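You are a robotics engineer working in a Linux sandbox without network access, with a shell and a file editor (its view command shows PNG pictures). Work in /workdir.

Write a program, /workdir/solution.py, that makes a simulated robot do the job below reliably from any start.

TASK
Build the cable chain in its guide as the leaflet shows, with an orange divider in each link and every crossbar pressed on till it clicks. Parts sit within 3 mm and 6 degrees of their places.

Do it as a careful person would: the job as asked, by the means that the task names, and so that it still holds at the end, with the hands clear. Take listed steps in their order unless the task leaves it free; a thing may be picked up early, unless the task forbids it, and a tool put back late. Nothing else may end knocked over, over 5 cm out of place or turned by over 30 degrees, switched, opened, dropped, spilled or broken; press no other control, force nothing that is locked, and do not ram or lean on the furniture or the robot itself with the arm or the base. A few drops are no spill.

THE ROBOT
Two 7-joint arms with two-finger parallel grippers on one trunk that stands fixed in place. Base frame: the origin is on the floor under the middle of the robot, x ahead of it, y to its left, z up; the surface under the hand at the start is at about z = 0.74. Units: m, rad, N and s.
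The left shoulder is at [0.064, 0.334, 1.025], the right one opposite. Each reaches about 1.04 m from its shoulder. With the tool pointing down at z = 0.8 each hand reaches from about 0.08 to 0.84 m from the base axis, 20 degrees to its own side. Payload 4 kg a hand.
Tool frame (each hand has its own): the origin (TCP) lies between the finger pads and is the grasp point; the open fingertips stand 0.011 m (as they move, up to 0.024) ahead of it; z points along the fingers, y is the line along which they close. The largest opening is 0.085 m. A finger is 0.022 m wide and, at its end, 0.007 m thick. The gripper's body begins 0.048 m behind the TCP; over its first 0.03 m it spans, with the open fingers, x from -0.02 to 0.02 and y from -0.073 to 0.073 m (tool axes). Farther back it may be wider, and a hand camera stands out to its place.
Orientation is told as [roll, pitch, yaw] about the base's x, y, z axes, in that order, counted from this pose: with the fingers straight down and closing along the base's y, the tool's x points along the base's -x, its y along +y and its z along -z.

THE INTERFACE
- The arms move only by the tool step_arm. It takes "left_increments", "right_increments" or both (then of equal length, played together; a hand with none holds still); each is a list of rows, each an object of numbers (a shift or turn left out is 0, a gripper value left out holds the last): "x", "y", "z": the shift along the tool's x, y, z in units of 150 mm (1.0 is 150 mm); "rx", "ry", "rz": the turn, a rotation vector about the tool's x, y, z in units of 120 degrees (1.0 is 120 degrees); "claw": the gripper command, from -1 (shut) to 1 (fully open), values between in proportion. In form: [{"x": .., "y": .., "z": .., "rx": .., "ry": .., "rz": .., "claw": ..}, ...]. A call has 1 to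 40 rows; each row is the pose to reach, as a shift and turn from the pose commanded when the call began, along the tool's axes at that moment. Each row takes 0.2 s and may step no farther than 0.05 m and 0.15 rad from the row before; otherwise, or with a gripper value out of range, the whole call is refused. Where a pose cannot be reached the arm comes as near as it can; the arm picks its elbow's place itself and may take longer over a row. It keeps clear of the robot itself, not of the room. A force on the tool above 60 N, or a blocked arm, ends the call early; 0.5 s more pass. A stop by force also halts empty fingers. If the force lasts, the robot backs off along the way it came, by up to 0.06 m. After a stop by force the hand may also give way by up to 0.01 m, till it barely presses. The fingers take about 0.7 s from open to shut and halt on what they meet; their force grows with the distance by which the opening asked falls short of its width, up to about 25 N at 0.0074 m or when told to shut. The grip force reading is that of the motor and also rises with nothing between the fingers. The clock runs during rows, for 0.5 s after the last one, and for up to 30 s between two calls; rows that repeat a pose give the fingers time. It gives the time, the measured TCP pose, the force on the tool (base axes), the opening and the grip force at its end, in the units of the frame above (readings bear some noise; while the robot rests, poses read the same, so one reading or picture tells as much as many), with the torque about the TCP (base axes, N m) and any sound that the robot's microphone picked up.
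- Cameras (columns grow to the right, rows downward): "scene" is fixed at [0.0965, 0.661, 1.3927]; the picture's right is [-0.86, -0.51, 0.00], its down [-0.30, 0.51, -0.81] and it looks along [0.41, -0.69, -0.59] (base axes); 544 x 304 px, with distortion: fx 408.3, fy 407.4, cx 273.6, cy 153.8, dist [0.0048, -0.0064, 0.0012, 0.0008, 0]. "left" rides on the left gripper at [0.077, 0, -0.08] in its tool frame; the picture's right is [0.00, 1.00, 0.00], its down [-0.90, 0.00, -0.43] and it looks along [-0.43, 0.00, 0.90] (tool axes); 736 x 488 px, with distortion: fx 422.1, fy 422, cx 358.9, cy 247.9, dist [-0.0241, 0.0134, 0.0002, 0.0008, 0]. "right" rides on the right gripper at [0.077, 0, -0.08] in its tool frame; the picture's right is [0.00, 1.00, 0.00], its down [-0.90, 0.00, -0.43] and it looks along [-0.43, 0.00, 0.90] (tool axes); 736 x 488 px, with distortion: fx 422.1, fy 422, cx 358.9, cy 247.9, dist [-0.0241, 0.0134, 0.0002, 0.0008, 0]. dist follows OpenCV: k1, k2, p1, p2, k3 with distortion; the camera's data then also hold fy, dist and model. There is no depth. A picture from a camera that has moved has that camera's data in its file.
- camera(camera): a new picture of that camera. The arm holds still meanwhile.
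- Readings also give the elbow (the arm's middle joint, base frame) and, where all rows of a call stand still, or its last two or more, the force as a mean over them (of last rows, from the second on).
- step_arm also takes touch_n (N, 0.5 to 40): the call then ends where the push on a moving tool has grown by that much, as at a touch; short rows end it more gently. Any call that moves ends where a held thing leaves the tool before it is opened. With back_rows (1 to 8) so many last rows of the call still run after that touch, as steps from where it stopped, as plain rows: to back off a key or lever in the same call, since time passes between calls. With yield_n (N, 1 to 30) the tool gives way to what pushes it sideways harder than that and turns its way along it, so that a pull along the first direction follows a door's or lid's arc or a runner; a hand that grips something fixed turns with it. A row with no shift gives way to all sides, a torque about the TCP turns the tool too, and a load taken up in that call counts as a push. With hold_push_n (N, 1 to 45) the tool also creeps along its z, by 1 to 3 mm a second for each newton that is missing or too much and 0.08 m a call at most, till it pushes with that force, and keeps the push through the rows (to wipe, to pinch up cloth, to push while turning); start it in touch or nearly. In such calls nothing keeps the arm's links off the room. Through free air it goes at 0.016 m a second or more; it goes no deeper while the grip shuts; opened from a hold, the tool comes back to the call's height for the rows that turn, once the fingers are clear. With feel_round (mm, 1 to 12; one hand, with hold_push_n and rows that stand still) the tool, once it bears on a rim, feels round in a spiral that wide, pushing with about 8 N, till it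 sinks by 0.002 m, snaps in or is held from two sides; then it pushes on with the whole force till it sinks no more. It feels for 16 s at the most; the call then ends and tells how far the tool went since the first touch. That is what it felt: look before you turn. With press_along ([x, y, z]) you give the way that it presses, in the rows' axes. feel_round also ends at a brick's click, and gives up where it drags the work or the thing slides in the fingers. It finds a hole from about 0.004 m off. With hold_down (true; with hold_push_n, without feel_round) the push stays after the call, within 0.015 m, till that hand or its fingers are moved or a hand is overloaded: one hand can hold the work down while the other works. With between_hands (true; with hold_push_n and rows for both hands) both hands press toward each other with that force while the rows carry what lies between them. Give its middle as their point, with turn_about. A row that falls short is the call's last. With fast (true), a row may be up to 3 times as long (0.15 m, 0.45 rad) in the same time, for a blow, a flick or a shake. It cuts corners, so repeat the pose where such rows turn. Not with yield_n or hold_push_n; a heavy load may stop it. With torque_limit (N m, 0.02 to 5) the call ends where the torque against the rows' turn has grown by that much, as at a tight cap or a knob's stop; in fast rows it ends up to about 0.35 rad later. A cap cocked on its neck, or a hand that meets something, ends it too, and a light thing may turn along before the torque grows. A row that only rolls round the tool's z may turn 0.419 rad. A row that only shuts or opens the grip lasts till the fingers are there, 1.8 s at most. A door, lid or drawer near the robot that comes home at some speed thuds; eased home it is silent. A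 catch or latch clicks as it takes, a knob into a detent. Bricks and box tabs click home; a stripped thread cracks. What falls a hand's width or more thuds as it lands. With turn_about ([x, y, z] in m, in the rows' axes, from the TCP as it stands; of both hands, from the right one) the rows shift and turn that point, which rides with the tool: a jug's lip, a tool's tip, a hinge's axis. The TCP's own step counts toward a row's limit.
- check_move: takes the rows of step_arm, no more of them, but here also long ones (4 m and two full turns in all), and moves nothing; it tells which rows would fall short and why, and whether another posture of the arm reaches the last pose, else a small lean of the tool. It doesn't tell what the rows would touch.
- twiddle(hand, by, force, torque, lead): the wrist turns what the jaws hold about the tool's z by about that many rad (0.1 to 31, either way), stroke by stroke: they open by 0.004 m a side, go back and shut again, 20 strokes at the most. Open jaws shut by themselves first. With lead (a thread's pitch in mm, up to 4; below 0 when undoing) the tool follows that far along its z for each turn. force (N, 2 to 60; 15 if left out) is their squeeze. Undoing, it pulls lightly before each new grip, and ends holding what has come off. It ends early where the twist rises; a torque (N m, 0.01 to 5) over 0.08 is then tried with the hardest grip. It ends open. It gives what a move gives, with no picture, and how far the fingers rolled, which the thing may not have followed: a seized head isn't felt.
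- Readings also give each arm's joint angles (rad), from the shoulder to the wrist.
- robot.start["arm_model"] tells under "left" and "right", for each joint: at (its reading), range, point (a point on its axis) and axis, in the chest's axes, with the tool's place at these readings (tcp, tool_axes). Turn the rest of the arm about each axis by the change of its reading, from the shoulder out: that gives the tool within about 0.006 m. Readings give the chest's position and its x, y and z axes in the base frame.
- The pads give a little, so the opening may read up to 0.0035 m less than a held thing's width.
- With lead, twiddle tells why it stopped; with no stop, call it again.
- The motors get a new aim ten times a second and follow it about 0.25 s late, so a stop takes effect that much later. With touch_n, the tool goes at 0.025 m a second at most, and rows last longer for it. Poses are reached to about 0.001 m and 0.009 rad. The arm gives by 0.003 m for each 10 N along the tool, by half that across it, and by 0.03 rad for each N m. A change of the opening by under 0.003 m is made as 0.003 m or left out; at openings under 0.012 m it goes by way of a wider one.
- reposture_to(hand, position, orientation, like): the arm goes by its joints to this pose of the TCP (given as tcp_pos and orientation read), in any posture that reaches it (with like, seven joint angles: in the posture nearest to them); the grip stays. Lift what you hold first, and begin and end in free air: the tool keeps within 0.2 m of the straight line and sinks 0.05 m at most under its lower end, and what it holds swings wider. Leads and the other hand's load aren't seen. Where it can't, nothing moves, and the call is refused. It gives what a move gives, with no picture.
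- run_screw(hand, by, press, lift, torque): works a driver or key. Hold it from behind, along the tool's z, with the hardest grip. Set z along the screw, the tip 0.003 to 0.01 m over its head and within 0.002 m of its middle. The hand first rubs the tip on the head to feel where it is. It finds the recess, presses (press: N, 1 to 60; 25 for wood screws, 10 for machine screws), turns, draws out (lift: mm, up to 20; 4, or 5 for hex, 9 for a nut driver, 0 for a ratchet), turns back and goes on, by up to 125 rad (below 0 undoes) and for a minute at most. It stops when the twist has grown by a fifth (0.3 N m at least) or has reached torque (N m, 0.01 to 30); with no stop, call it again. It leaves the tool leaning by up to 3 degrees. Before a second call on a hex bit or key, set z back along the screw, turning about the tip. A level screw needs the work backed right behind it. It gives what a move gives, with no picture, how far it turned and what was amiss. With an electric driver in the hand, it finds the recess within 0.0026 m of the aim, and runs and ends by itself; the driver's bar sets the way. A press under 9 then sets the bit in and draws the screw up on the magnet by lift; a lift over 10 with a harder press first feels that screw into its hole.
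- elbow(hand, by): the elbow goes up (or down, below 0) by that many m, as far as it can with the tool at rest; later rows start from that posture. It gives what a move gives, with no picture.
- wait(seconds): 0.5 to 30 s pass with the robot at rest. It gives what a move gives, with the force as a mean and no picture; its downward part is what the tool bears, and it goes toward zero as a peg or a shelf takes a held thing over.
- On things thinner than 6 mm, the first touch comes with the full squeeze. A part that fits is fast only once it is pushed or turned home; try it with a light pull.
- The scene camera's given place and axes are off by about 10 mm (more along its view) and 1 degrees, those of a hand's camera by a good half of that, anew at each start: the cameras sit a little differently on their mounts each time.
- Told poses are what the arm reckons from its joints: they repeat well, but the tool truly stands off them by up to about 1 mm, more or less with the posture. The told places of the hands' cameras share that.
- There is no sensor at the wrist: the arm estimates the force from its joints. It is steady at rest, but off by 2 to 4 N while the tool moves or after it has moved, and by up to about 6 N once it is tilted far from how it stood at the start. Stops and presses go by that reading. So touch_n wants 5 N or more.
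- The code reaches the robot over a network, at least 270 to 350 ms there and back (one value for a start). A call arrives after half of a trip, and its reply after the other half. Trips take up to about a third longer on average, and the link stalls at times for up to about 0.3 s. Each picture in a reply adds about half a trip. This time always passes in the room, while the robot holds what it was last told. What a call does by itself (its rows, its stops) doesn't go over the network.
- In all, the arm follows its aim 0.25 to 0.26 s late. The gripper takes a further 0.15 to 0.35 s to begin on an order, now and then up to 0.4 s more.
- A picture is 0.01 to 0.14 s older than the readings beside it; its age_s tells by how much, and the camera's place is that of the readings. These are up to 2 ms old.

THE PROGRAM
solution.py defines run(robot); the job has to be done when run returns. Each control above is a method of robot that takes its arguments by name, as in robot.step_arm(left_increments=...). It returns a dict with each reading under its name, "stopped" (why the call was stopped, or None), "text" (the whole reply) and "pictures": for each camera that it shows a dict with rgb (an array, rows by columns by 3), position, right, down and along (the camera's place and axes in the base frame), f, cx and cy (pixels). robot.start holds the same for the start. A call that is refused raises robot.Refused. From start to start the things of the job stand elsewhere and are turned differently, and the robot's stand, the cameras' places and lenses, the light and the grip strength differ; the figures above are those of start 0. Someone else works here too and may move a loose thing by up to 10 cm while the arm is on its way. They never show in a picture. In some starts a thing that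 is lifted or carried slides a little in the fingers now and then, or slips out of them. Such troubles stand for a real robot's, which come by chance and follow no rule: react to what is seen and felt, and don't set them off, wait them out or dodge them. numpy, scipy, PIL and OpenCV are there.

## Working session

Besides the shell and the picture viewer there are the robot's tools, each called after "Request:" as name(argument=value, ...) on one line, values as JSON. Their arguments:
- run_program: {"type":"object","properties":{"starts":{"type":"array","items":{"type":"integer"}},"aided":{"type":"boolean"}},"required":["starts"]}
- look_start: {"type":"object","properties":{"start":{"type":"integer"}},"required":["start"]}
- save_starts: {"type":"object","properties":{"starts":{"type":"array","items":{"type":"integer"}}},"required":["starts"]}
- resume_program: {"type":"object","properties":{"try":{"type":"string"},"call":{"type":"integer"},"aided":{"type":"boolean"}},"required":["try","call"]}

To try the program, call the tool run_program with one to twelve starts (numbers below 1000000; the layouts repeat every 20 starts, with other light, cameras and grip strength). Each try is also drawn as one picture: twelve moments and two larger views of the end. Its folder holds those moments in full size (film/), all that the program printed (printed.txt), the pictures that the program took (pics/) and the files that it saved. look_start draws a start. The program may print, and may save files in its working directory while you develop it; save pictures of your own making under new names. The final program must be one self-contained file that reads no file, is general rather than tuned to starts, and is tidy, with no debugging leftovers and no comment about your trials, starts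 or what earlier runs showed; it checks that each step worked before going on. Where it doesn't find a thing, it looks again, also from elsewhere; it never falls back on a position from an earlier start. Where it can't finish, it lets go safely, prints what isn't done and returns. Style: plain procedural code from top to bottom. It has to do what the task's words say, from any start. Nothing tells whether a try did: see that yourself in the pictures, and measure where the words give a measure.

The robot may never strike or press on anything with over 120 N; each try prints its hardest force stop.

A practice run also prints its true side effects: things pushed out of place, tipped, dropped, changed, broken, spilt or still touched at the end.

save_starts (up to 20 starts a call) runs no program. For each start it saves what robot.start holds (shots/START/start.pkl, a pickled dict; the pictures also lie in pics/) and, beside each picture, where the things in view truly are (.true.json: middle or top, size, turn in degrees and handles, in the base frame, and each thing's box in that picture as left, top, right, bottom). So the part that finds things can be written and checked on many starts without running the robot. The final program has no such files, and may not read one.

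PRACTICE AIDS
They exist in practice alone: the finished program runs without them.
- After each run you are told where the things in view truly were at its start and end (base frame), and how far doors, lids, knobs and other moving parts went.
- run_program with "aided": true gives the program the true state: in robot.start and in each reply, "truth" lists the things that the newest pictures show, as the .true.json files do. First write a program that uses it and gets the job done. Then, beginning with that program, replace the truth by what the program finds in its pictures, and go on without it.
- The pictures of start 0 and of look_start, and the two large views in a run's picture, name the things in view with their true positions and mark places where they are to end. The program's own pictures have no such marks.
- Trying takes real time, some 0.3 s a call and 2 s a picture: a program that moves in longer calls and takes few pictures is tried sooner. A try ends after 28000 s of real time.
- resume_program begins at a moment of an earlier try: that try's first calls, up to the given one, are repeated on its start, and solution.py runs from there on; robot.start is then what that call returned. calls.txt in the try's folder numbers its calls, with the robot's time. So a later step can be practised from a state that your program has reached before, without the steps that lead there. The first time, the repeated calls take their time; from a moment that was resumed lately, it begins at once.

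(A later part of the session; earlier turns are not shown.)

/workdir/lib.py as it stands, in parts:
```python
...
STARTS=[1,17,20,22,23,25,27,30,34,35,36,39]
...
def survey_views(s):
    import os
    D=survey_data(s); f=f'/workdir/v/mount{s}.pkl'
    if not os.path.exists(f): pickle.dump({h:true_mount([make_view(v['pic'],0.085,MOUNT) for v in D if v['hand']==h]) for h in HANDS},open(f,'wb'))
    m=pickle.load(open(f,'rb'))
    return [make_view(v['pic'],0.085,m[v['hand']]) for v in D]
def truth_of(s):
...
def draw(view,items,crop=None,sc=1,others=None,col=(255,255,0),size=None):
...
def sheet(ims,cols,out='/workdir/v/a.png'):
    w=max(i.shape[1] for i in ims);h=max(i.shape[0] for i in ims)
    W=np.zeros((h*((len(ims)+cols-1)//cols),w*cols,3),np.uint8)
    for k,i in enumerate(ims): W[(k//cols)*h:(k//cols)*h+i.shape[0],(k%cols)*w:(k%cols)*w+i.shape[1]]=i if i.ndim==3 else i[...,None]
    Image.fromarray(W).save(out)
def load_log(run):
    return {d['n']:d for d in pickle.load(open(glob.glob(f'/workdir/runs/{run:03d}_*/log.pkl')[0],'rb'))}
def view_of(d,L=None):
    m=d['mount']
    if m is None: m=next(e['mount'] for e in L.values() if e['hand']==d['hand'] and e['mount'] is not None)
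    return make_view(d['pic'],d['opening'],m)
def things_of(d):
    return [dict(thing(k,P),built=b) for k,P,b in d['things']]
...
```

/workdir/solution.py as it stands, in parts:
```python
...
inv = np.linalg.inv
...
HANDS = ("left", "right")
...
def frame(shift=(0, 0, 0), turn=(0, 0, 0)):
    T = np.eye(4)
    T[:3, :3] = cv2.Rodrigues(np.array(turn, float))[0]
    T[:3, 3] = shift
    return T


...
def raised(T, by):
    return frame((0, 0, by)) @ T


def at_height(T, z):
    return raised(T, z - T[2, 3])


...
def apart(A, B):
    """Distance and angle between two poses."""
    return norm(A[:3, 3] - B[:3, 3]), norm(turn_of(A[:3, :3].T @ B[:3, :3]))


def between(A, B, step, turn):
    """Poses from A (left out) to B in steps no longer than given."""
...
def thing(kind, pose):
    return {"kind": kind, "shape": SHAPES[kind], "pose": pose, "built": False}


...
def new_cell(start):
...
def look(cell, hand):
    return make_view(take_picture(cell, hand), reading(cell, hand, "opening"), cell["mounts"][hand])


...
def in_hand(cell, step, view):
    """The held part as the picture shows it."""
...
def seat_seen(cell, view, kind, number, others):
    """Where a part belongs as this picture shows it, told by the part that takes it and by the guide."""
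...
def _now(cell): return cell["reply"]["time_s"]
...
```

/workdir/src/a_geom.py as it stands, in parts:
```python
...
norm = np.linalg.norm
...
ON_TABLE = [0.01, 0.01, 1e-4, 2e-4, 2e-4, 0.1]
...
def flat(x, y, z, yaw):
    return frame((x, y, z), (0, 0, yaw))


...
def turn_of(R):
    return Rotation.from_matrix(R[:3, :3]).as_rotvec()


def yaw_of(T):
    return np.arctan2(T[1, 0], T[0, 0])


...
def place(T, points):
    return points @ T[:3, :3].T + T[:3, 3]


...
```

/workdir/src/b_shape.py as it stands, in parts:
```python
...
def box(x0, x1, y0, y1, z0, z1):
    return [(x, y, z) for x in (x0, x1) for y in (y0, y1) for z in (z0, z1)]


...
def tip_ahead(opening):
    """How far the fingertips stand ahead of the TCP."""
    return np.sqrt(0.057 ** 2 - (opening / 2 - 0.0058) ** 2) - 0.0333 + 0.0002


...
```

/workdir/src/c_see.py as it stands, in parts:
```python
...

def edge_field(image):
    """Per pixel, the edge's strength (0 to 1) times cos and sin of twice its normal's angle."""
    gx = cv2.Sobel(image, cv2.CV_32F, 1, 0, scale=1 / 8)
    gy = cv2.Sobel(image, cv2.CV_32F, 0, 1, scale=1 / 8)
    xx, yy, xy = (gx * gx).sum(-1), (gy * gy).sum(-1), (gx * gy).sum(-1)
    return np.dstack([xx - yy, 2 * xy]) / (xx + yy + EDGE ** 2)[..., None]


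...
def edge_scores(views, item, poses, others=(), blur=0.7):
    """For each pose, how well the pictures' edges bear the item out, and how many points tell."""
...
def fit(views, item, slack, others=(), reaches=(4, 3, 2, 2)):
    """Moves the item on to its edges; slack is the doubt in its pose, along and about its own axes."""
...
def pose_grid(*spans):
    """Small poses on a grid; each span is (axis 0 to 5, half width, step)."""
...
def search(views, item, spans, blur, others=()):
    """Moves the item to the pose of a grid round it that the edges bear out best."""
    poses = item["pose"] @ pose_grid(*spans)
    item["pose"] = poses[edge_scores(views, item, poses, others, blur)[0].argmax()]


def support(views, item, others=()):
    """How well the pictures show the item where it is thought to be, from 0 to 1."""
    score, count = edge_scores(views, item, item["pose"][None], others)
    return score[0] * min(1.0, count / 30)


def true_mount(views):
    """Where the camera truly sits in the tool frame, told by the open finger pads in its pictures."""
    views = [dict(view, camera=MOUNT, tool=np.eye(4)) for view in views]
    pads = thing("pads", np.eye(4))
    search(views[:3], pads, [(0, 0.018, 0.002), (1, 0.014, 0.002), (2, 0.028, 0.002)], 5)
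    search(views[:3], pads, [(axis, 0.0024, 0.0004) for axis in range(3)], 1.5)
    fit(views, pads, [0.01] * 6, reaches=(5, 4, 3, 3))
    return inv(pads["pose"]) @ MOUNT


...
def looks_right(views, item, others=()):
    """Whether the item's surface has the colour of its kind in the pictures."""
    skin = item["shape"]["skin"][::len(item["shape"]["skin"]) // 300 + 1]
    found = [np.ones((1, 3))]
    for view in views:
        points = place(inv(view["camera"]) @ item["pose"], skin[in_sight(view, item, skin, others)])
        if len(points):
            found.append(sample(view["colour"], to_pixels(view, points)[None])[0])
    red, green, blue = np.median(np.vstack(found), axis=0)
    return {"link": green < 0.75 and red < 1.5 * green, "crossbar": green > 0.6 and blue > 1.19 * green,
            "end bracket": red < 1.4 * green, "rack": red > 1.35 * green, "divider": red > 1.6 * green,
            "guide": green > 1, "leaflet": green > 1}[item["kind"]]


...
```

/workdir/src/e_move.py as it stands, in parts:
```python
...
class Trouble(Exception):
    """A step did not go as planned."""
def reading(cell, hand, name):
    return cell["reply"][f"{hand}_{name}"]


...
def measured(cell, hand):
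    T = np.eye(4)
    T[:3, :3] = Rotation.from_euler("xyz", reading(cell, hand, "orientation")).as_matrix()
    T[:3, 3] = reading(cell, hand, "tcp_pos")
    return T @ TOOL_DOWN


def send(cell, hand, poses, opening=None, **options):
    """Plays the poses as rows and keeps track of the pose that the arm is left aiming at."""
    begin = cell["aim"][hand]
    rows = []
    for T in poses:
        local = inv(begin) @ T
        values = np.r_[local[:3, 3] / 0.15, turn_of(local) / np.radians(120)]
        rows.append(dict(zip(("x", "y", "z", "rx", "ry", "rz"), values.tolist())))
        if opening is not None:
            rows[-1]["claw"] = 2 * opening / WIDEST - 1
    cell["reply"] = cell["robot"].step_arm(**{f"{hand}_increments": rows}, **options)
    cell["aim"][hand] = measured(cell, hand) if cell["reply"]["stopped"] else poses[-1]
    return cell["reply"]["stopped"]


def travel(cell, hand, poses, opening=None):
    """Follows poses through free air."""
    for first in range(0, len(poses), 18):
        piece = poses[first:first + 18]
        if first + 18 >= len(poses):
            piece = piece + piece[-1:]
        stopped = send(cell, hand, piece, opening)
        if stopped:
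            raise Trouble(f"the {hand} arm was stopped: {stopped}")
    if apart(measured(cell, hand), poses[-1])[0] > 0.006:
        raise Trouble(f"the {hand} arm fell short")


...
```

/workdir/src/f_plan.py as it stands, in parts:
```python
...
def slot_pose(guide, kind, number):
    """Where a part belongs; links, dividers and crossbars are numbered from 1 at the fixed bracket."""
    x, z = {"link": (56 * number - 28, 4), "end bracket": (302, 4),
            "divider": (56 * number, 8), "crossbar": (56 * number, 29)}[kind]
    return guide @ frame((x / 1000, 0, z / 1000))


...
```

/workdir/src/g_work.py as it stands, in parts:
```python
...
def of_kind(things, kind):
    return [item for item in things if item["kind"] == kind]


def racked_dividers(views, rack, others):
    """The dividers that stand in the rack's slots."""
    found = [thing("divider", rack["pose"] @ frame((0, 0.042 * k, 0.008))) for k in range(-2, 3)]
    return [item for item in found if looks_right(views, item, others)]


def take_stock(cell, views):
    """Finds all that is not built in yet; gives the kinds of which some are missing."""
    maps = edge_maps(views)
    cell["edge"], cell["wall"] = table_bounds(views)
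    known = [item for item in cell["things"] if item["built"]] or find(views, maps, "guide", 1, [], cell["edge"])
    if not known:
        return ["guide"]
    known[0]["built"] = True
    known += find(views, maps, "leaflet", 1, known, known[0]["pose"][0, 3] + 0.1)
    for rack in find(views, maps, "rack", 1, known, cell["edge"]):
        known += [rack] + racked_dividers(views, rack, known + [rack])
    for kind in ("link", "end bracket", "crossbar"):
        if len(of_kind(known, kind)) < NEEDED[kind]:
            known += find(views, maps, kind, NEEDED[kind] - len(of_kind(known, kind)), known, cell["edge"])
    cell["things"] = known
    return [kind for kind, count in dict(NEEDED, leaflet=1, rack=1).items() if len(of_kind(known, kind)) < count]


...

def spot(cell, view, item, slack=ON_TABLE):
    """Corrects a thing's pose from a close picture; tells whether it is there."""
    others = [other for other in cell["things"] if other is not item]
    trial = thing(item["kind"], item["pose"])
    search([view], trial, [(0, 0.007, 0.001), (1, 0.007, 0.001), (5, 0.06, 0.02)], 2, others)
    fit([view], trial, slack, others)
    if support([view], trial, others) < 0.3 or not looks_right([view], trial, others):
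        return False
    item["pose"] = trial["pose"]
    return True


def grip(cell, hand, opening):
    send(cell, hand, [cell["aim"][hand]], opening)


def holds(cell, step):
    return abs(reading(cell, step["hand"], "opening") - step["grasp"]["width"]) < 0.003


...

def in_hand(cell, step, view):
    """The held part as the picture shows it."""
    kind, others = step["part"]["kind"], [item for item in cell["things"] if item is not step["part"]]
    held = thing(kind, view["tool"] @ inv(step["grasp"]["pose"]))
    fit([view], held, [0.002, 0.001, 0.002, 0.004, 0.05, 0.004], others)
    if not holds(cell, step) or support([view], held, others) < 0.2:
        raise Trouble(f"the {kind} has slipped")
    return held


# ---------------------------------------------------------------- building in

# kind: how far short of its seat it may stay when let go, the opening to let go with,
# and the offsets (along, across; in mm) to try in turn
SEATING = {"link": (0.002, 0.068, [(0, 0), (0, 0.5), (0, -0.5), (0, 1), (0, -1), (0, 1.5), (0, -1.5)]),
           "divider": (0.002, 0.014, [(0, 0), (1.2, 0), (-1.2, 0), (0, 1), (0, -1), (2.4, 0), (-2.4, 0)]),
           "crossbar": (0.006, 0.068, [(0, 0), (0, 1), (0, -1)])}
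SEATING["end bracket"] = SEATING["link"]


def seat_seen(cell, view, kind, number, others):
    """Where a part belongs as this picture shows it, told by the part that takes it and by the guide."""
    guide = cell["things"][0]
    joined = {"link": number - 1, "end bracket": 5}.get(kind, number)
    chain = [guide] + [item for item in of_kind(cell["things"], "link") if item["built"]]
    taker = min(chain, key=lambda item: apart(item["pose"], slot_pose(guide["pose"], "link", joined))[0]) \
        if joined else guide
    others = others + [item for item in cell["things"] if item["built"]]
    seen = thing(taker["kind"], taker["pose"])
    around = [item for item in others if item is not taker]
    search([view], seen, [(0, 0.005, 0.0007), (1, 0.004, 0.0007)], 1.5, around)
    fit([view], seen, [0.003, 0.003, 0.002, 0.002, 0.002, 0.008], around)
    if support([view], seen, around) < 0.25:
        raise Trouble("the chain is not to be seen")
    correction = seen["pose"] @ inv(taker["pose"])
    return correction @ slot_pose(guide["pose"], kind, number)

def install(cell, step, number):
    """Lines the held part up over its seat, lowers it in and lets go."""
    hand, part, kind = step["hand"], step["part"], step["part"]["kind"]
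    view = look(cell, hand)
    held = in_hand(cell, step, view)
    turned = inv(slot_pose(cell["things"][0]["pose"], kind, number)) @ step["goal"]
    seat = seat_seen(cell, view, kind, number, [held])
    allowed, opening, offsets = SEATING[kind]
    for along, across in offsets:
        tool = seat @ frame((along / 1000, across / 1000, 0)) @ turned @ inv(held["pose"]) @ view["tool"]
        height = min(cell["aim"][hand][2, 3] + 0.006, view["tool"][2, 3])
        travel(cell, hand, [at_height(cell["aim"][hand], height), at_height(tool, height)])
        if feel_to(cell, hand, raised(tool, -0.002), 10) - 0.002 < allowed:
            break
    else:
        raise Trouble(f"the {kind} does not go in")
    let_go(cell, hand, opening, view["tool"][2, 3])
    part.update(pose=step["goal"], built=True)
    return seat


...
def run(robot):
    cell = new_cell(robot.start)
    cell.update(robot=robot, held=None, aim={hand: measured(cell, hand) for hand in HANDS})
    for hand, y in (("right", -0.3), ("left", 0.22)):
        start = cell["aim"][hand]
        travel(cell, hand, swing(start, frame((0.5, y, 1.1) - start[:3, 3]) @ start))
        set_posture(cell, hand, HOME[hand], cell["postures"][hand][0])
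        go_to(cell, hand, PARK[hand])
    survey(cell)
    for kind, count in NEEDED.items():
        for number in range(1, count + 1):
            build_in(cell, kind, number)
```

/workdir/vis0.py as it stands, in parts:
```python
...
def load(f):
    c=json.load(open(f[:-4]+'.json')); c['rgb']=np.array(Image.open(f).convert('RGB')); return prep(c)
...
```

View /workdir/v/a.png

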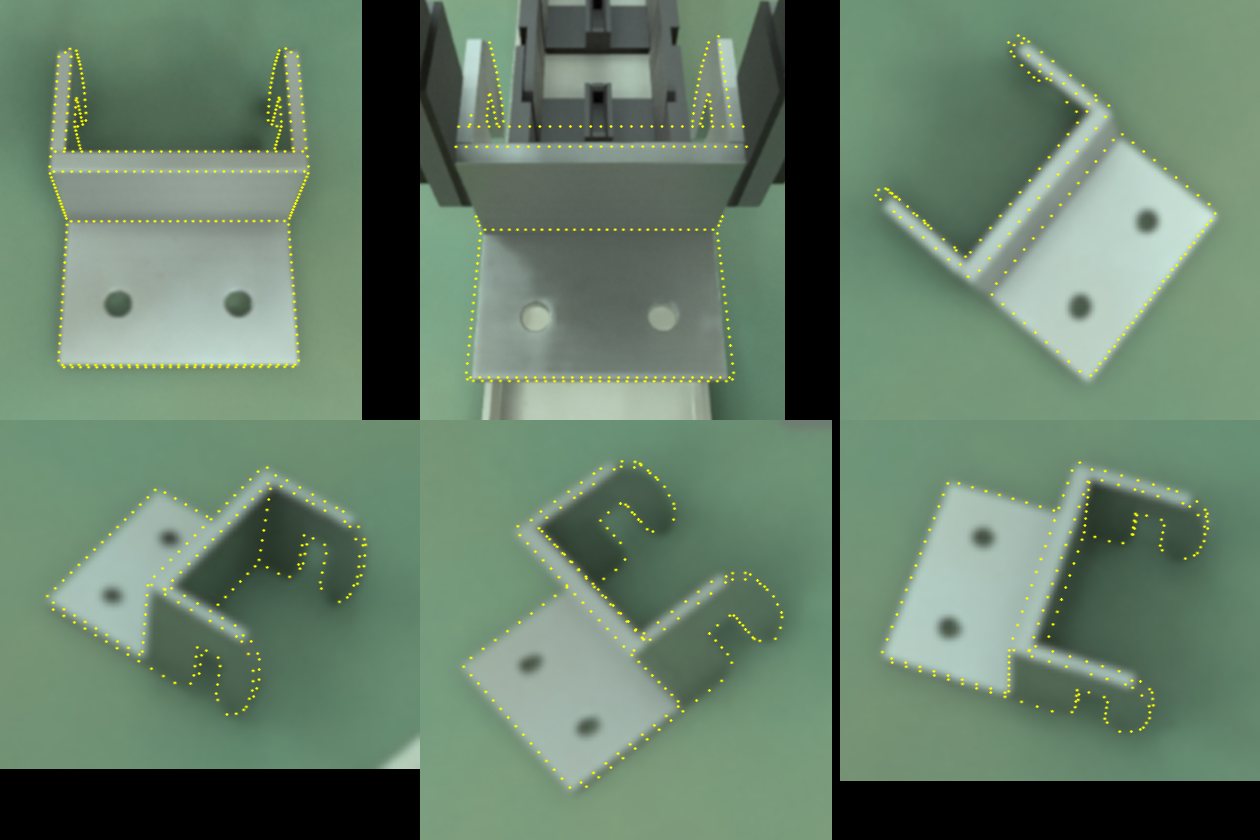

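```bash
cd /workdir && python - <<'EOF'
p='/workdir/src/e_move.py'; s=open(p).read()
old=s[s.index("    cell[\"aim\"][hand] = measured(cell, hand) if cell[\"reply\"][\"stopped\"] else poses[-1]"):s.index("def travel")]
s=s.replace(old,"""    stopped, now, aim = cell["reply"]["stopped"], measured(cell, hand), poses[-1].copy()
    if stopped and "row's line" in stopped:
        line = aim[:3, 3] - begin[:3, 3]
        aim[:3, 3] = begin[:3, 3] + line * ((now[:3, 3] - begin[:3, 3]) @ line / max(line @ line, 1e-12))
    elif stopped or apart(aim, now)[0] > 0.012:
        aim = now
    cell["aim"][hand] = aim
    return stopped


""")
open(p,'w').write(s)
EOF
grep -n camera runs/011_start0/calls.txt | sed -n '27,30p;46,49p'
cat > mkexp.py <<'EOF'
"""mkexp.py RUN PICTURE_NO body.py : builds solution.py with the logged state as literals"""
from lib import *
run,n,body=int(sys.argv[1]),int(sys.argv[2]),sys.argv[3]
L=load_log(run); d=L[n]
folder=glob.glob(f'/workdir/runs/{run:03d}_*')[0]
call=[l for l in open(folder+'/calls.txt') if 'camera' in l][n-1].split()[0]
start=int(folder.split('start')[1])
st=pickle.load(open(f'shots/{start%20}/start.pkl','rb'))
mounts={e['hand']:e['mount'].tolist() for e in L.values() if e['mount'] is not None}
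src=''.join(open(f).read() for f in sorted(glob.glob('/workdir/src/[a-z]*.py')))
src+=f'''
def restore(robot):
    cell=new_cell({ {k:st[k] for k in ('arm_model','chest axes','chest position')} !r})
    cell.update(robot=robot,reply=robot.start,held=None)
    cell['aim']={{h:measured(cell,h) for h in HANDS}}
    cell['mounts']={{h:np.array(m) for h,m in {mounts!r}.items()}}
    cell['things']=[dict(thing(k,np.array(P)),built=b) for k,P,b in {[(k,P.tolist(),b) for k,P,b in d['things']]!r}]
    return cell
NOTES={[(x[0],x[1],*[np.array(y).tolist() for y in x[2:]]) for x in d['notes']]!r}
'''+open(body).read()
open('solution.py','w').write(src); print('resume',folder.split('/')[-1],'call',int(call)-1)
EOF
cat > e1.py <<'EOF'
def _run(robot):
    cell=restore(robot); hand='left'; G=np.array(NOTES[0][3])
    part=[t for t in cell['things'] if t['kind']=='link' and not t['built'] and abs(t['pose'][1,3]+0.01)<0.02][0]
    step={'hand':hand,'part':part,'grasp':{'pose':G,'width':0.058}}
    # find the commanded pose by averaging
    A=cell['aim'][hand]; d=[]
    for k in range(8):
        travel(cell,hand,[raised(A,0.003*(k%4))]); d.append((measured(cell,hand)-cell['aim'][hand])[:3,3])
    cell['aim'][hand]=frame(np.mean(d,0))@cell['aim'][hand]; print(np.array(d)*1000)
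    view=look(cell,hand); held=in_hand(cell,step,view); seat=seat_seen(cell,view,'link',3,[held])
    top=view['tool'][2,3]
    def tool_for(a): return seat@frame((0,a/1000,0))@inv(held['pose'])@view['tool']
    def rel(): return (inv(seat)@measured(cell,hand)@inv(view['tool'])@held['pose'])[:3,3]*1000
    for a in (0,0.3,-0.3,0.6,-0.6,0.9,-0.9,0,0.3,-0.3,0.6,-0.6):
        T=tool_for(a); travel(cell,hand,[raised(T,0.04)])
        send(cell,hand,between(raised(T,0.04),raised(T,0.028),0.002,1),touch_n=6); print('plain',a,rel(),bool(cell['reply']['stopped']))
        travel(cell,hand,[at_height(cell['aim'][hand],T[2,3]+0.04)])
    for a in (1.5,-1.5,2.2):
        T=tool_for(a); travel(cell,hand,[raised(T,0.04)])
        send(cell,hand,between(raised(T,0.04),raised(T,0.028),0.002,1),touch_n=6); print('touch',a,rel(),cell['reply']['stopped'])
        t0=_now(cell); B=cell['aim'][hand]
        send(cell,hand,[B,B],hold_push_n=8,feel_round=3); print('feel',_now(cell)-t0,rel(),(measured(cell,hand)-B)[:3,3]*1000,reading(cell,hand,'contact_force'),cell['reply']['stopped'],'|',cell['reply']['text'][-500:] if a==1.5 else '', extra(cell['reply']))
        cell['aim'][hand]=measured(cell,hand)
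        travel(cell,hand,between(cell['aim'][hand],at_height(cell['aim'][hand],T[2,3]+0.04),0.01,1))
    view=look(cell,hand); held=in_hand(cell,step,view); seat_seen(cell,view,'link',3,[held])
def extra(r): return {k:v for k,v in r.items() if not k.startswith(('left','right','chest')) and k not in('text','pictures','time_s','stopped','truth')}
EOF
python mkexp.py 11 29 e1.py
```

```text
101:101 265.2 s camera
110:110 288.4 s camera
116:116 302.4 s camera
140:140 352.4 s camera
206:206 516.0 s camera
215:215 538.6 s camera
222:222 556.7 s camera
230:230 576.7 s camera
resume 011_start0 call 115
```

Request:
resume_program(try="011_start0", call=115)

```text
start 0: the program ran to its end; ended at 412 s after 58 calls; force stops 0; side effects: chain link is still touched; picture: runs/012_start0/film.png
truly, at the start (base frame, m): chain link middle [0.363, 0.195, 0.757], turned 132.0 degrees; divider middle [0.351, -0.282, 0.763], turned -88.0 degrees; chain link middle [0.363, 0.075, 0.757], turned 166.0 degrees; divider middle [0.393, -0.281, 0.763], turned -88.0 degrees; chain link middle [0.375, -0.011, 0.757], turned 175.0 degrees; divider middle [0.435, -0.28, 0.763], turned -88.0 degrees; chain link middle [0.336, -0.105, 0.757], turned 18.0 degrees; divider middle [0.477, -0.279, 0.763], turned -88.0 degrees; chain link middle [0.374, -0.2, 0.757], turned -179.0 degrees; divider middle [0.519, -0.278, 0.763], turned -88.0 degrees; end bracket middle [0.591, 0.291, 0.757], turned 142.0 degrees; crossbar middle [0.273, -0.245, 0.747], turned 1.0 degrees; crossbar middle [0.468, -0.383, 0.747], turned -87.0 degrees; crossbar middle [0.619, -0.299, 0.747], turned 36.0 degrees; crossbar middle [0.352, -0.397, 0.747], turned -161.0 degrees; crossbar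 middle [0.586, -0.372, 0.747], turned -111.0 degrees
truly, at the end (base frame, m): chain link middle [0.503, 0.112, 0.761], turned -90.0 degrees; divider middle [0.351, -0.282, 0.763], turned -88.0 degrees; chain link middle [0.502, 0.056, 0.761], turned -91.0 degrees; divider middle [0.393, -0.281, 0.763], turned -88.0 degrees; chain link middle [0.509, 0.002, 0.802], turned -90.0 degrees; divider middle [0.435, -0.28, 0.763], turned -88.0 degrees; chain link middle [0.336, -0.105, 0.757], turned 18.0 degrees; divider middle [0.477, -0.279, 0.763], turned -88.0 degrees; chain link middle [0.374, -0.2, 0.757], turned -179.0 degrees; divider middle [0.519, -0.278, 0.763], turned -88.0 degrees; end bracket middle [0.591, 0.291, 0.757], turned 142.0 degrees; crossbar middle [0.273, -0.245, 0.747], turned 1.0 degrees; crossbar middle [0.468, -0.383, 0.747], turned -87.0 degrees; crossbar middle [0.619, -0.299, 0.747], turned 36.0 degrees; crossbar middle [0.352, -0.397, 0.747], turned -161.0 degrees; crossbar middle [0.586, -0.372, 0.747], turned -111.0 degrees
 [ 0.54  0.37 33.82] True
plain 0.6 [ 0.51  0.87 33.93] True
plain -0.6 [ 0.91 -0.27 33.43] True
touch 1.5 [ 0.71  2.04 33.82] stopped in row 7 (left hand): the force on the tool changed by as much as was asked; the commanded pose now lies on the row's line, as far along as the tool got
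feel 7.600000000000023 [1.6  5.09 6.62] [  3.09  -1.54 -27.2 ] [1.7, -0.3, 2.0] stopped in row 2 (left hand): it sank and bears again, or is held from two sides; the commanded pose is now the measured one | .0851
right_grip_force: 0.0
right_joint angles: [0.052, 0.021, -0.007, 1.663, 0.002, 1.459, -0.602]
right_elbow: [0.069, -0.3351, 1.4451]
left joints allow a turn about the tool's z of: [2.793, -4.712]
the left tool went since the first touch: [0.0021, -0.0006, -0.027]
chest position: [0.0001, -0.0001, 1.0247]
chest axes: [[1.0, 0.0, 0.0], [0.0, 1.0, 0.0], [0.0, 0.0, 1.0]]
stopped in row 2 (left hand): it sank and bears again, or is held from two sides; the commanded pose is now the measured one {'the left tool went since the first touch': [0.0021, -0.0006, -0.027], 'stopped in row 2 (left hand)': 'it sank and bears again, or is held from two sides; the commanded pose is now the measured one'}
touch -1.5 [ 0.49 -1.51 33.9 ] stopped in row 7 (left hand): the force on the tool changed by as much as was asked; the commanded pose now lies on the row's line, as far along as the tool got
feel 11.0 [ 0.67 -1.58  0.38] [ -0.81  -0.15 -33.6 ] [0.3, 1.6, 0.0] stopped in row 2 (left hand): it sank and bears again, or is held from two sides; the commanded pose is now the measured one |  {'the left tool went since the first touch': [-0.0011, 0.0009, -0.0331], 'stopped in row 2 (left hand)': 'it sank and bears again, or is held from two sides; the commanded pose is now the measured one'}
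touch 2.2 [-0.06  2.19 33.51] stopped in row 7 (left hand): the force on the tool changed by as much as was asked; the commanded pose now lies on the row's line, as far along as the tool got
feel 6.800000000000011 [-1.36  4.75 17.71] [  3.29   1.26 -15.8 ] [0.6, -0.2, -1.1] stopped in row 2 (left hand): it sank and bears again, or is held from two sides; the commanded pose is now the measured one |  {'the left tool went since the first touch': [0.0029, 0.0013, -0.0154], 'stopped in row 2 (left hand)': 'it sank and bears again, or is held from two sides; the commanded pose is now the measured one'}
  #2 held [-0.43 -0.1  -0.07 -0.14  0.43 -0.15] 0.58 0.058
   seat [ 0.28 -1.77 -0.   -0.03 -0.02 -0.6 ]
```

```bash
cd /workdir; head -26 runs/012_start0/printed.txt | cut -c1-150
```

```text
[[ 0.6 -0.5  0.2]
 [ 0.5 -0.5  0.1]
 [ 0.1 -0.3  0.3]
 [ 0.2 -0.4  0.7]
 [ 0.5 -0.7  0.2]
 [ 0.3 -0.4  0.8]
 [ 0.4 -0.5  0.6]
 [ 0.2 -0.3  0.7]]
  #1 held [-0.15 -0.02 -0.04  0.13 -0.41 -0.15] 0.6 0.058
   seat [ 1.09  0.55  0.1  -0.03 -0.01 -0.09]
plain 0 [ 0.21  0.73 33.33] True
plain 0.3 [ 0.41  0.73 33.43] True
plain -0.3 [-0.09 -0.03 28.13] False
plain 0.6 [ 0.24  1.17 33.82] True
plain -0.6 [-0.09 -0.33 28.03] False
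plain 0.9 [ 0.44  0.97 33.92] True
plain -0.9 [ 0.11 -0.83 27.43] False
plain 0 [ 0.54  0.47 33.92] True
plain 0.3 [ 0.54  0.77 34.02] True
plain -0.3 [ 0.54  0.37 33.82] True
plain 0.6 [ 0.51  0.87 33.93] True
plain -0.6 [ 0.91 -0.27 33.43] True
touch 1.5 [ 0.71  2.04 33.82] stopped in row 7 (left hand): the force on the tool changed by as much as was asked; the commanded pose now lies on the 
feel 7.600000000000023 [1.6  5.09 6.62] [  3.09  -1.54 -27.2 ] [1.7, -0.3, 2.0] stopped in row 2 (left hand): it sank and bears again, or is held from
right_grip_force: 0.0
right_joint angles: [0.052, 0.021, -0.007, 1.663, 0.002, 1.459, -0.602]
```

```bash
cd /workdir && python - <<'EOF'
p='/workdir/src/c_see.py'; s=open(p).read()
s=s.replace('''def edge_field(image):''','''def in_orange(view):
    """The view with nothing left in it but how orange each pixel is."""
    colour = view["colour"] + 0.01
    image = np.dstack([0.12 * np.clip(colour[..., 0] / colour[..., 2] - 1.9, 0, 0.8)] * 3).astype(np.float32)
    return dict(view, image=image, edges=edge_field(image))


def edge_field(image):''',1)
s=s.replace('''def true_mount(views):''','''def locate(views, item, poses, slack, others=(), blur=2):
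    """Fits the item from its own pose and from the likeliest of the given ones; keeps the best and rates it."""
    if item["kind"] == "divider":
        views = views + [in_orange(view) for view in views] * 2
    corners = np.array(box(*np.c_[item["shape"]["low"], item["shape"]["high"]].ravel()))
    starts = [item["pose"]]
    for pose in poses[np.argsort(-edge_scores(views, item, poses, others, blur)[0])[:150]]:
        if len(starts) < 5 and all(norm(place(pose, corners) - place(T, corners), axis=1).max() > 0.002
                                   for T in starts):
            starts.append(pose)
    rated = []
    for pose in starts:
        trial = thing(item["kind"], pose)
        fit(views, trial, slack, others)
        rated.append((support(views, trial, others), trial["pose"]))
    score, item["pose"] = max(rated, key=lambda pair: pair[0])
    return score


def true_mount(views):''',1)
s=s.replace('''"divider": red > 1.6 * green''','''"divider": red > 2.3 * blue''')
open(p,'w').write(s)

p='/workdir/src/g_work.py'; s=open(p).read()
old=s[s.index("def racked_dividers"):s.index("def take_stock")]
s=s.replace(old,'''def racked_dividers(views, rack, others):
    """The dividers that stand in the rack's slots."""
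    locate(views, rack, rack["pose"] @ pose_grid((1, 0.012, 0.001)), ON_TABLE, others, 0.7)
    found = []
    for k in range(-2, 3):
        item = thing("divider", rack["pose"] @ frame((0, 0.042 * k, 0.008)))
        search([in_orange(view) for view in views], item, [(0, 0.012, 0.001)], 1, [rack])
        found += [item] * int(looks_right(views, item, [rack]))
    return found


''')
s=s.replace("known += [rack] + racked_dividers(views, rack, known + [rack])","known += [rack] + racked_dividers(views, rack, known)")
old=s[s.index("def spot("):s.index("def grip(")]
s=s.replace(old,'''def spot(cell, view, item):
    """Corrects a thing's pose from a close picture; tells whether it is there."""
    others = [other for other in cell["things"] if other is not item]
    trial = thing(item["kind"], item["pose"])
    poses = item["pose"] @ pose_grid((0, 0.008, 0.001), (1, 0.008, 0.001), (5, 0.06, 0.03))
    if locate([view], trial, poses, ON_TABLE, others) < 0.3 or not looks_right([view], trial, others):
        return False
    item["pose"] = trial["pose"]
    return True


''')
old=s[s.index("def in_hand("):s.index("# ---------------------------------------------------------------- building in")]
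s=s.replace(old,'''def in_hand(cell, step, view):
    """The held part as the picture shows it; it may have slid or turned between the pads."""
    kind = step["part"]["kind"]
    held = thing(kind, view["tool"] @ inv(step["grasp"]["pose"]))
    pads = view["tool"] @ frame((0, 0, tip_ahead(step["grasp"]["width"]) - 0.008))
    poses = pads @ pose_grid((0, 0.008, 0.001), (2, 0.008, 0.002), (4, 0.28, 0.035)) @ inv(pads) @ held["pose"]
    if not holds(cell, step) or locate([view], held, poses, [0.002, 0.001, 0.002, 0.004, 0.05, 0.004]) < 0.3:
        raise Trouble(f"the {kind} has slipped")
    return held


''')
old=s[s.index("# kind: how far short"):s.index("def install(")]
s=s.replace(old,'''# kind: how far short of its seat it may stay when let go, the opening to let go with,
# and the offsets (along, across; in mm) to try in turn
ACROSS = [(0, a) for a in (0, -0.5, 0.5, 0, -1, 1, -0.3, 0.3, -0.7, 0.7, -1.4, 1.4)]
ROUND = [(0, 0), (1.3, 0), (-1.3, 0), (0, 0.9), (0, -0.9), (2.6, 0), (-2.6, 0), *product((1.5, -1.5), (0.9, -0.9))]
SEATING = {"link": (0.0025, 0.068, ACROSS), "end bracket": (0.0025, 0.068, ACROSS),
           "divider": (0.0025, 0.014, ROUND), "crossbar": (0.006, 0.068, ACROSS[:3])}


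def seat_seen(cell, view, kind, number, held):
    """Where a part belongs as this picture shows it, told by the pins that it goes on or between."""
    guide = cell["things"][0]
    joint = {"link": number - 1, "end bracket": 5}.get(kind, number)
    taker = cell["links"][joint - 1] if joint else guide
    others = [held] + [item for item in cell["things"] if item["built"] and item is not taker]
    seen = thing(taker["kind"], taker["pose"])
    poses = seen["pose"] @ pose_grid((0, 0.005, 0.0007), (1, 0.004, 0.0007))
    if locate([view], seen, poses, [0.003, 0.003, 0.002, 0.002, 0.002, 0.01], others, 1.5) < 0.25:
        raise Trouble("the chain is not to be seen")
    pins = place(guide["pose"], np.array([0.056 * joint, 0, 0.03]))
    return frame(place(seen["pose"] @ inv(taker["pose"]), pins) - pins) @ slot_pose(guide["pose"], kind, number)


''')
s=s.replace("seat_seen(cell, view, kind, number, [held])","seat_seen(cell, view, kind, number, held)")
s=s.replace('''    part.update(pose=step["goal"], built=True)
''','''    part.update(pose=step["goal"], built=True)
    cell["links"] += [part] * (kind == "link")
''')
s=s.replace("cell.update(robot=robot, held=None,","cell.update(robot=robot, held=None, links=[],")
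s=s.replace("raised(tool, -0.002), 10) - 0.002 < allowed","raised(tool, -0.002), 8) - 0.002 < allowed")
open(p,'w').write(s)
EOF
cat > t5.py <<'EOF'
from lib import *
W=pickle.load(open('worlds.pkl','rb'))
for s in STARTS:
    V=survey_views(s);T=truth_of(s);t0=time.time()
    D=[t for t in T if t['kind']=='divider']
    mid=np.mean([d['pose'][:3,3] for d in D],0); 
    true=flat(mid[0],mid[1],0.74,yaw_of(D[0]['pose']))
    rack=thing('rack',dict(W[s][0])['rack'])
    F=racked_dividers(V,rack,[])
    print(s,len(F),((inv(true)@rack['pose'])[:2,3]*1000).round(1),[round(1000*min(apart(f['pose'],d['pose'])[0] for d in D),1) for f in F],round(time.time()-t0,1))
L=load_log(11);ims=[]
for n in (49,62,75,171):
    d=L[n]; cell={'things':things_of(d)}; P=d['notes'][0][2]; it=min(of_kind(cell['things'],'divider'),key=lambda t:apart(t['pose'],P)[0]); v=view_of(d)
    print(n,spot(cell,v,it),it['pose'][:3,3],[(t['centre'],t['tilt']) for t in d['truth'] if t['name']=='divider' and abs(t['centre'][0]-it['pose'][0,3])<0.02]); ims.append(draw(v,[it],30,size=400))
for n in (76,48,29,44):
    d=L[n]; v=view_of(d); k,G=d['notes'][0][1],d['notes'][0][3]; t0=time.time()
    w=0.004 if k=='divider' else 0.058
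    h=in_hand({'reply':{'x_opening':w}},{'hand':'x','part':{'kind':k},'grasp':{'pose':G,'width':w}},v); D=G@inv(v['tool'])@h['pose']
    print(n,k,D[:3,3]*1000,np.degrees(turn_of(D)),support([v],h),time.time()-t0); ims.append(draw(v,[h],30,size=400))
sheet(ims[:6],3)
EOF
python t5.py
```

```text
1 5 [ 0.6 -0.4] [np.float64(0.5), np.float64(0.8), np.float64(0.5), np.float64(0.8), np.float64(0.8)] 1.8
17 5 [0.2 0.5] [np.float64(0.6), np.float64(0.6), np.float64(0.9), np.float64(0.6), np.float64(1.6)] 2.0
20 5 [1.  0.3] [np.float64(0.7), np.float64(0.9), np.float64(1.2), np.float64(1.5), np.float64(1.8)] 1.9
22 5 [-0.7 -1.7] [np.float64(2.2), np.float64(2.0), np.float64(1.9), np.float64(1.9), np.float64(1.6)] 2.0
23 5 [ 0.3 -0.1] [np.float64(1.3), np.float64(0.6), np.float64(0.7), np.float64(0.3), np.float64(0.9)] 2.1
25 5 [ 0.7 -0.1] [np.float64(0.7), np.float64(0.7), np.float64(0.8), np.float64(0.8), np.float64(0.9)] 2.3
27 5 [-0.2  2.1] [np.float64(2.6), np.float64(2.3), np.float64(2.6), np.float64(2.4), np.float64(2.3)] 1.9
30 5 [-0.8 -0.3] [np.float64(2.2), np.float64(1.6), np.float64(1.9), np.float64(1.2), np.float64(0.5)] 2.0
34 5 [ 0.2 -0.2] [np.float64(0.4), np.float64(0.9), np.float64(0.4), np.float64(0.4), np.float64(0.8)] 2.0
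35 5 [-0.7  0.1] [np.float64(0.7), np.float64(0.7), np.float64(0.9), np.float64(0.6), np.float64(1.2)] 1.8
36 5 [0.2 2.1] [np.float64(2.0), np.float64(2.3), np.float64(2.1), np.float64(2.2), np.float64(2.2)] 1.7
39 5 [ 0.5 -0.7] [np.float64(0.9), np.float64(1.0), np.float64(0.9), np.float64(0.8), np.float64(0.8)] 2.0
49 True [ 0.519 -0.287  0.748] [([0.519, -0.278, 0.763], 0)]
62 True [ 0.518 -0.285  0.748] [([0.52, -0.276, 0.763], 11)]
75 True [ 0.518 -0.286  0.748] [([0.517, -0.276, 0.763], 0)]
171 True [ 0.473 -0.289  0.748] [([0.475, -0.282, 0.763], 11)]Traceback (most recent call last):
  File "/workdir/t5.py", line 18, in <module>
    h=in_hand({'reply':{'x_opening':w}},{'hand':'x','part':{'kind':k},'grasp':{'pose':G,'width':w}},v); D=G@inv(v['tool'])@h['pose']
  File "<string>", line 1051, in in_hand
lib.Trouble: the divider has slipped
```

View /workdir/v/a.png

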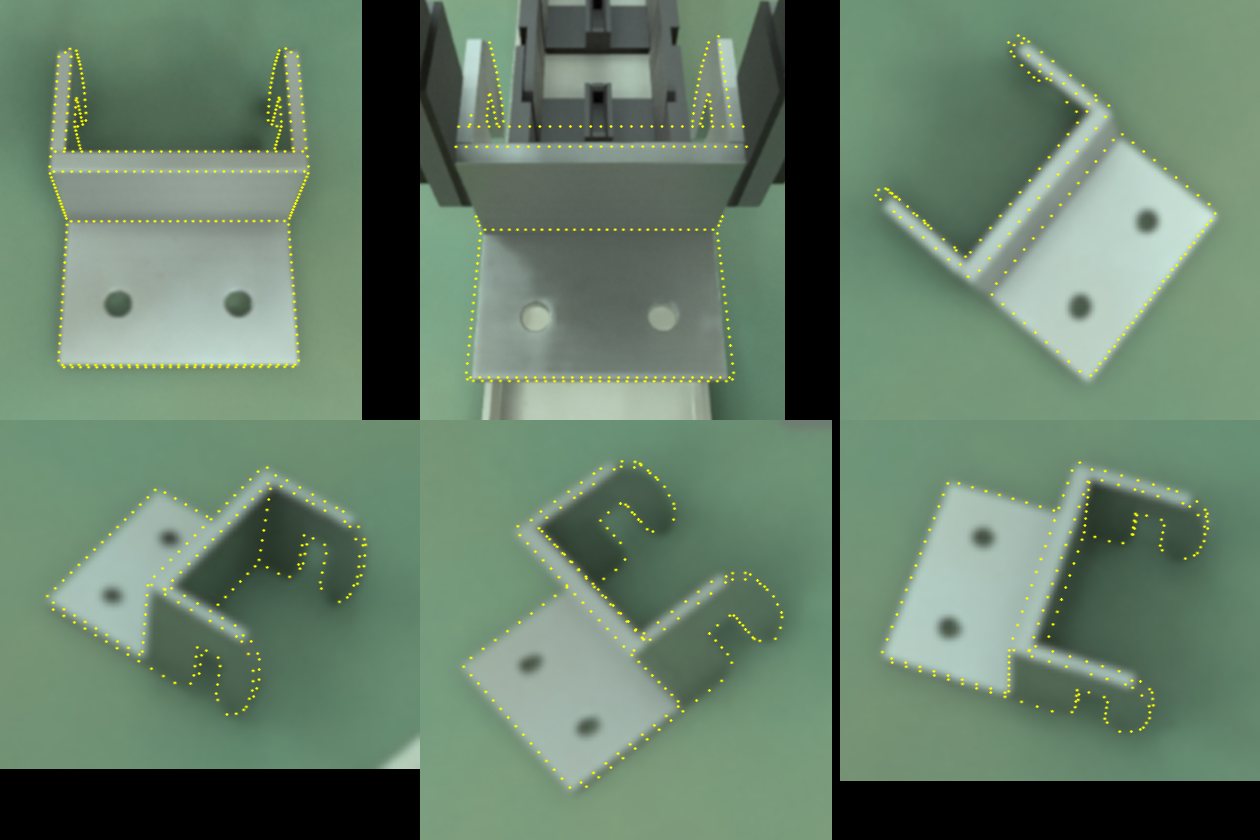

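```bash
cd /workdir && python - <<'EOF'
from lib import *
L=load_log(11);ims=[]
for n in (49,62,76):
    d=L[n]; v=view_of(d); o=in_orange(v)
    ims.append(cv2.resize((o['image'][120:400,250:460]*2600).clip(0,255).astype(np.uint8),None,fx=2,fy=2)[::-1,::-1])
for n in (49,62,76):
    d=L[n]; v=view_of(d); t=[t for t in d['truth'] if t['name']=='divider'][-1]
    it=thing('divider',flat(*t['centre'][:2],t['centre'][2]-0.0145,np.radians(t['yaw'])))
    ims.append(draw(v,[it],(250,120,460,400),2))
    print(support([v],it),support([in_orange(v)],it), v['colour'][225,385],v['colour'][200,385],v['colour'][260,385])
sheet(ims,3)
EOF
```

```text
0.6959645304811373 0.38311713180348556 [1.428 0.883 0.811] [1.54  0.958 0.85 ] [1.701 1.102 1.009]
0.15466880892295296 0.008908668061047832 [1.561 1.002 0.924] [1.387 0.869 0.796] [1.872 1.224 1.094]
0.0 0.0 [0.423 0.34  0.429] [0.852 0.684 0.791] [0.462 0.378 0.463]
```

View /workdir/v/a.png

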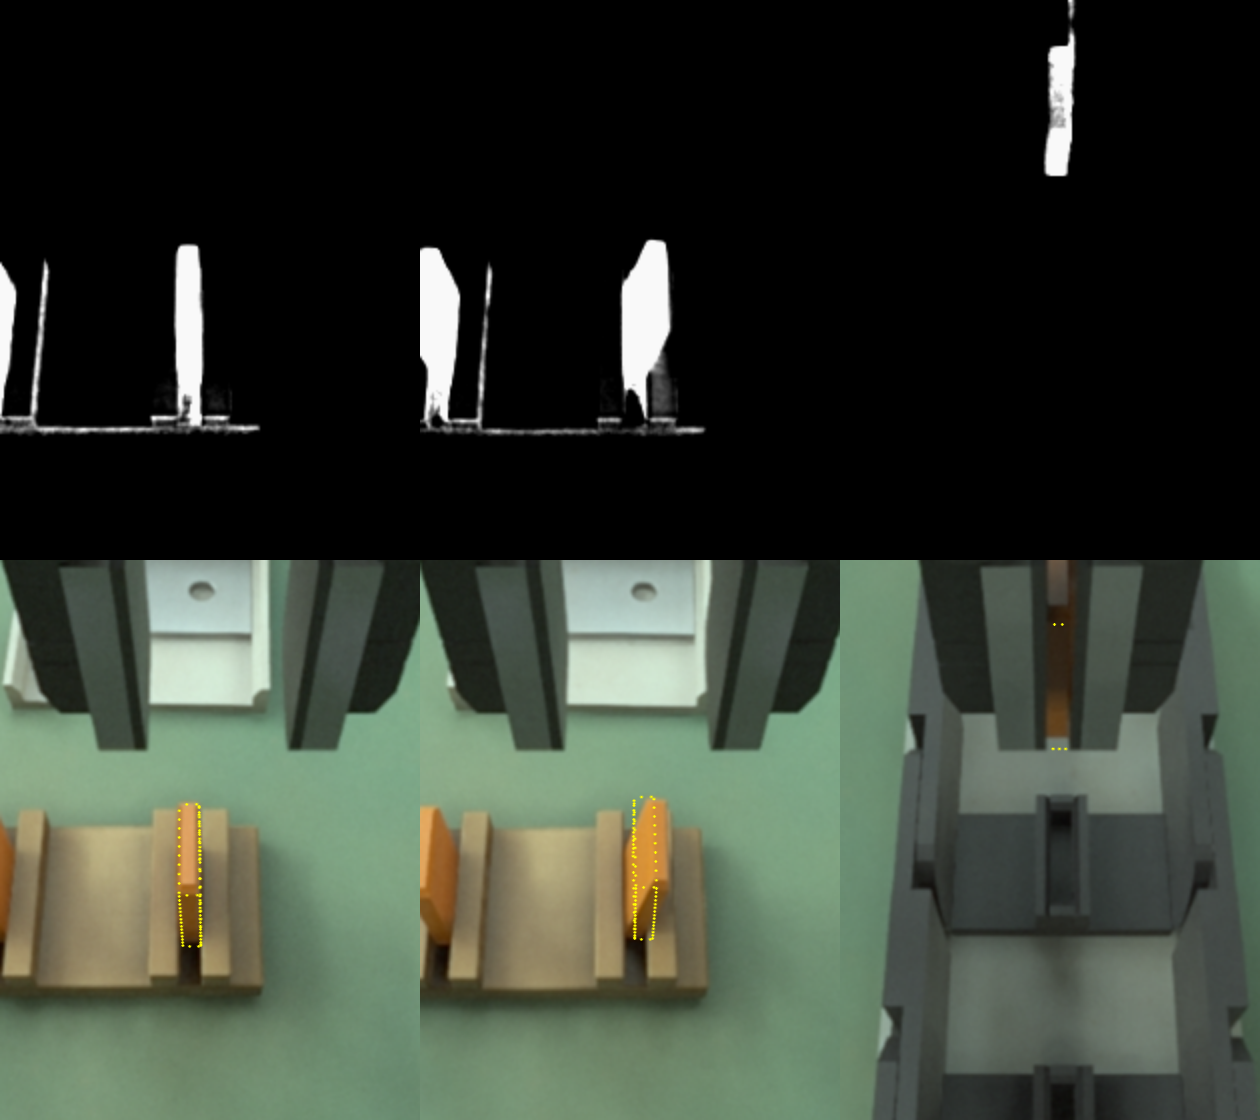

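```bash
cd /workdir && ls runs/007_start0/pics | head -40 | tr '\n' ' '; python - <<'EOF'
from lib import *
L=load_log(11);ims=[]
for n,c in ((49,(440,250,600,400)),(62,(270,190,430,340))):
    v=view_of(L[n]); ims.append(draw(v,[],c,4))
import glob
F=sorted(glob.glob('runs/007_start0/pics/*right.png'))
for f in F[3:5]: ims.append(cv2.resize(np.array(Image.open(f).convert('RGB'))[240:460,250:480][::-1,::-1],(640,600),interpolation=cv2.INTER_CUBIC))
sheet(ims,2)
EOF
```

```text
000_left.json 000_left.png 000_right.json 000_right.png 000_scene.json 000_scene.png 022_right.json 022_right.png 033_right.json 033_right.png 036_right.json 036_right.png 038_right.json 038_right.png 040_right.json 040_right.png 048_right.json 048_right.png 124_right.json 124_right.png 129_right.json 129_right.png 132_right.json 132_right.png 133_scene.json 133_scene.png 137_right.json 137_right.png 141_right.json 141_right.png 143_right.json 143_right.png 145_right.json 145_right.png 155_right.json 155_right.png 158_right.json 158_right.png 160_right.json 160_right.png 
```

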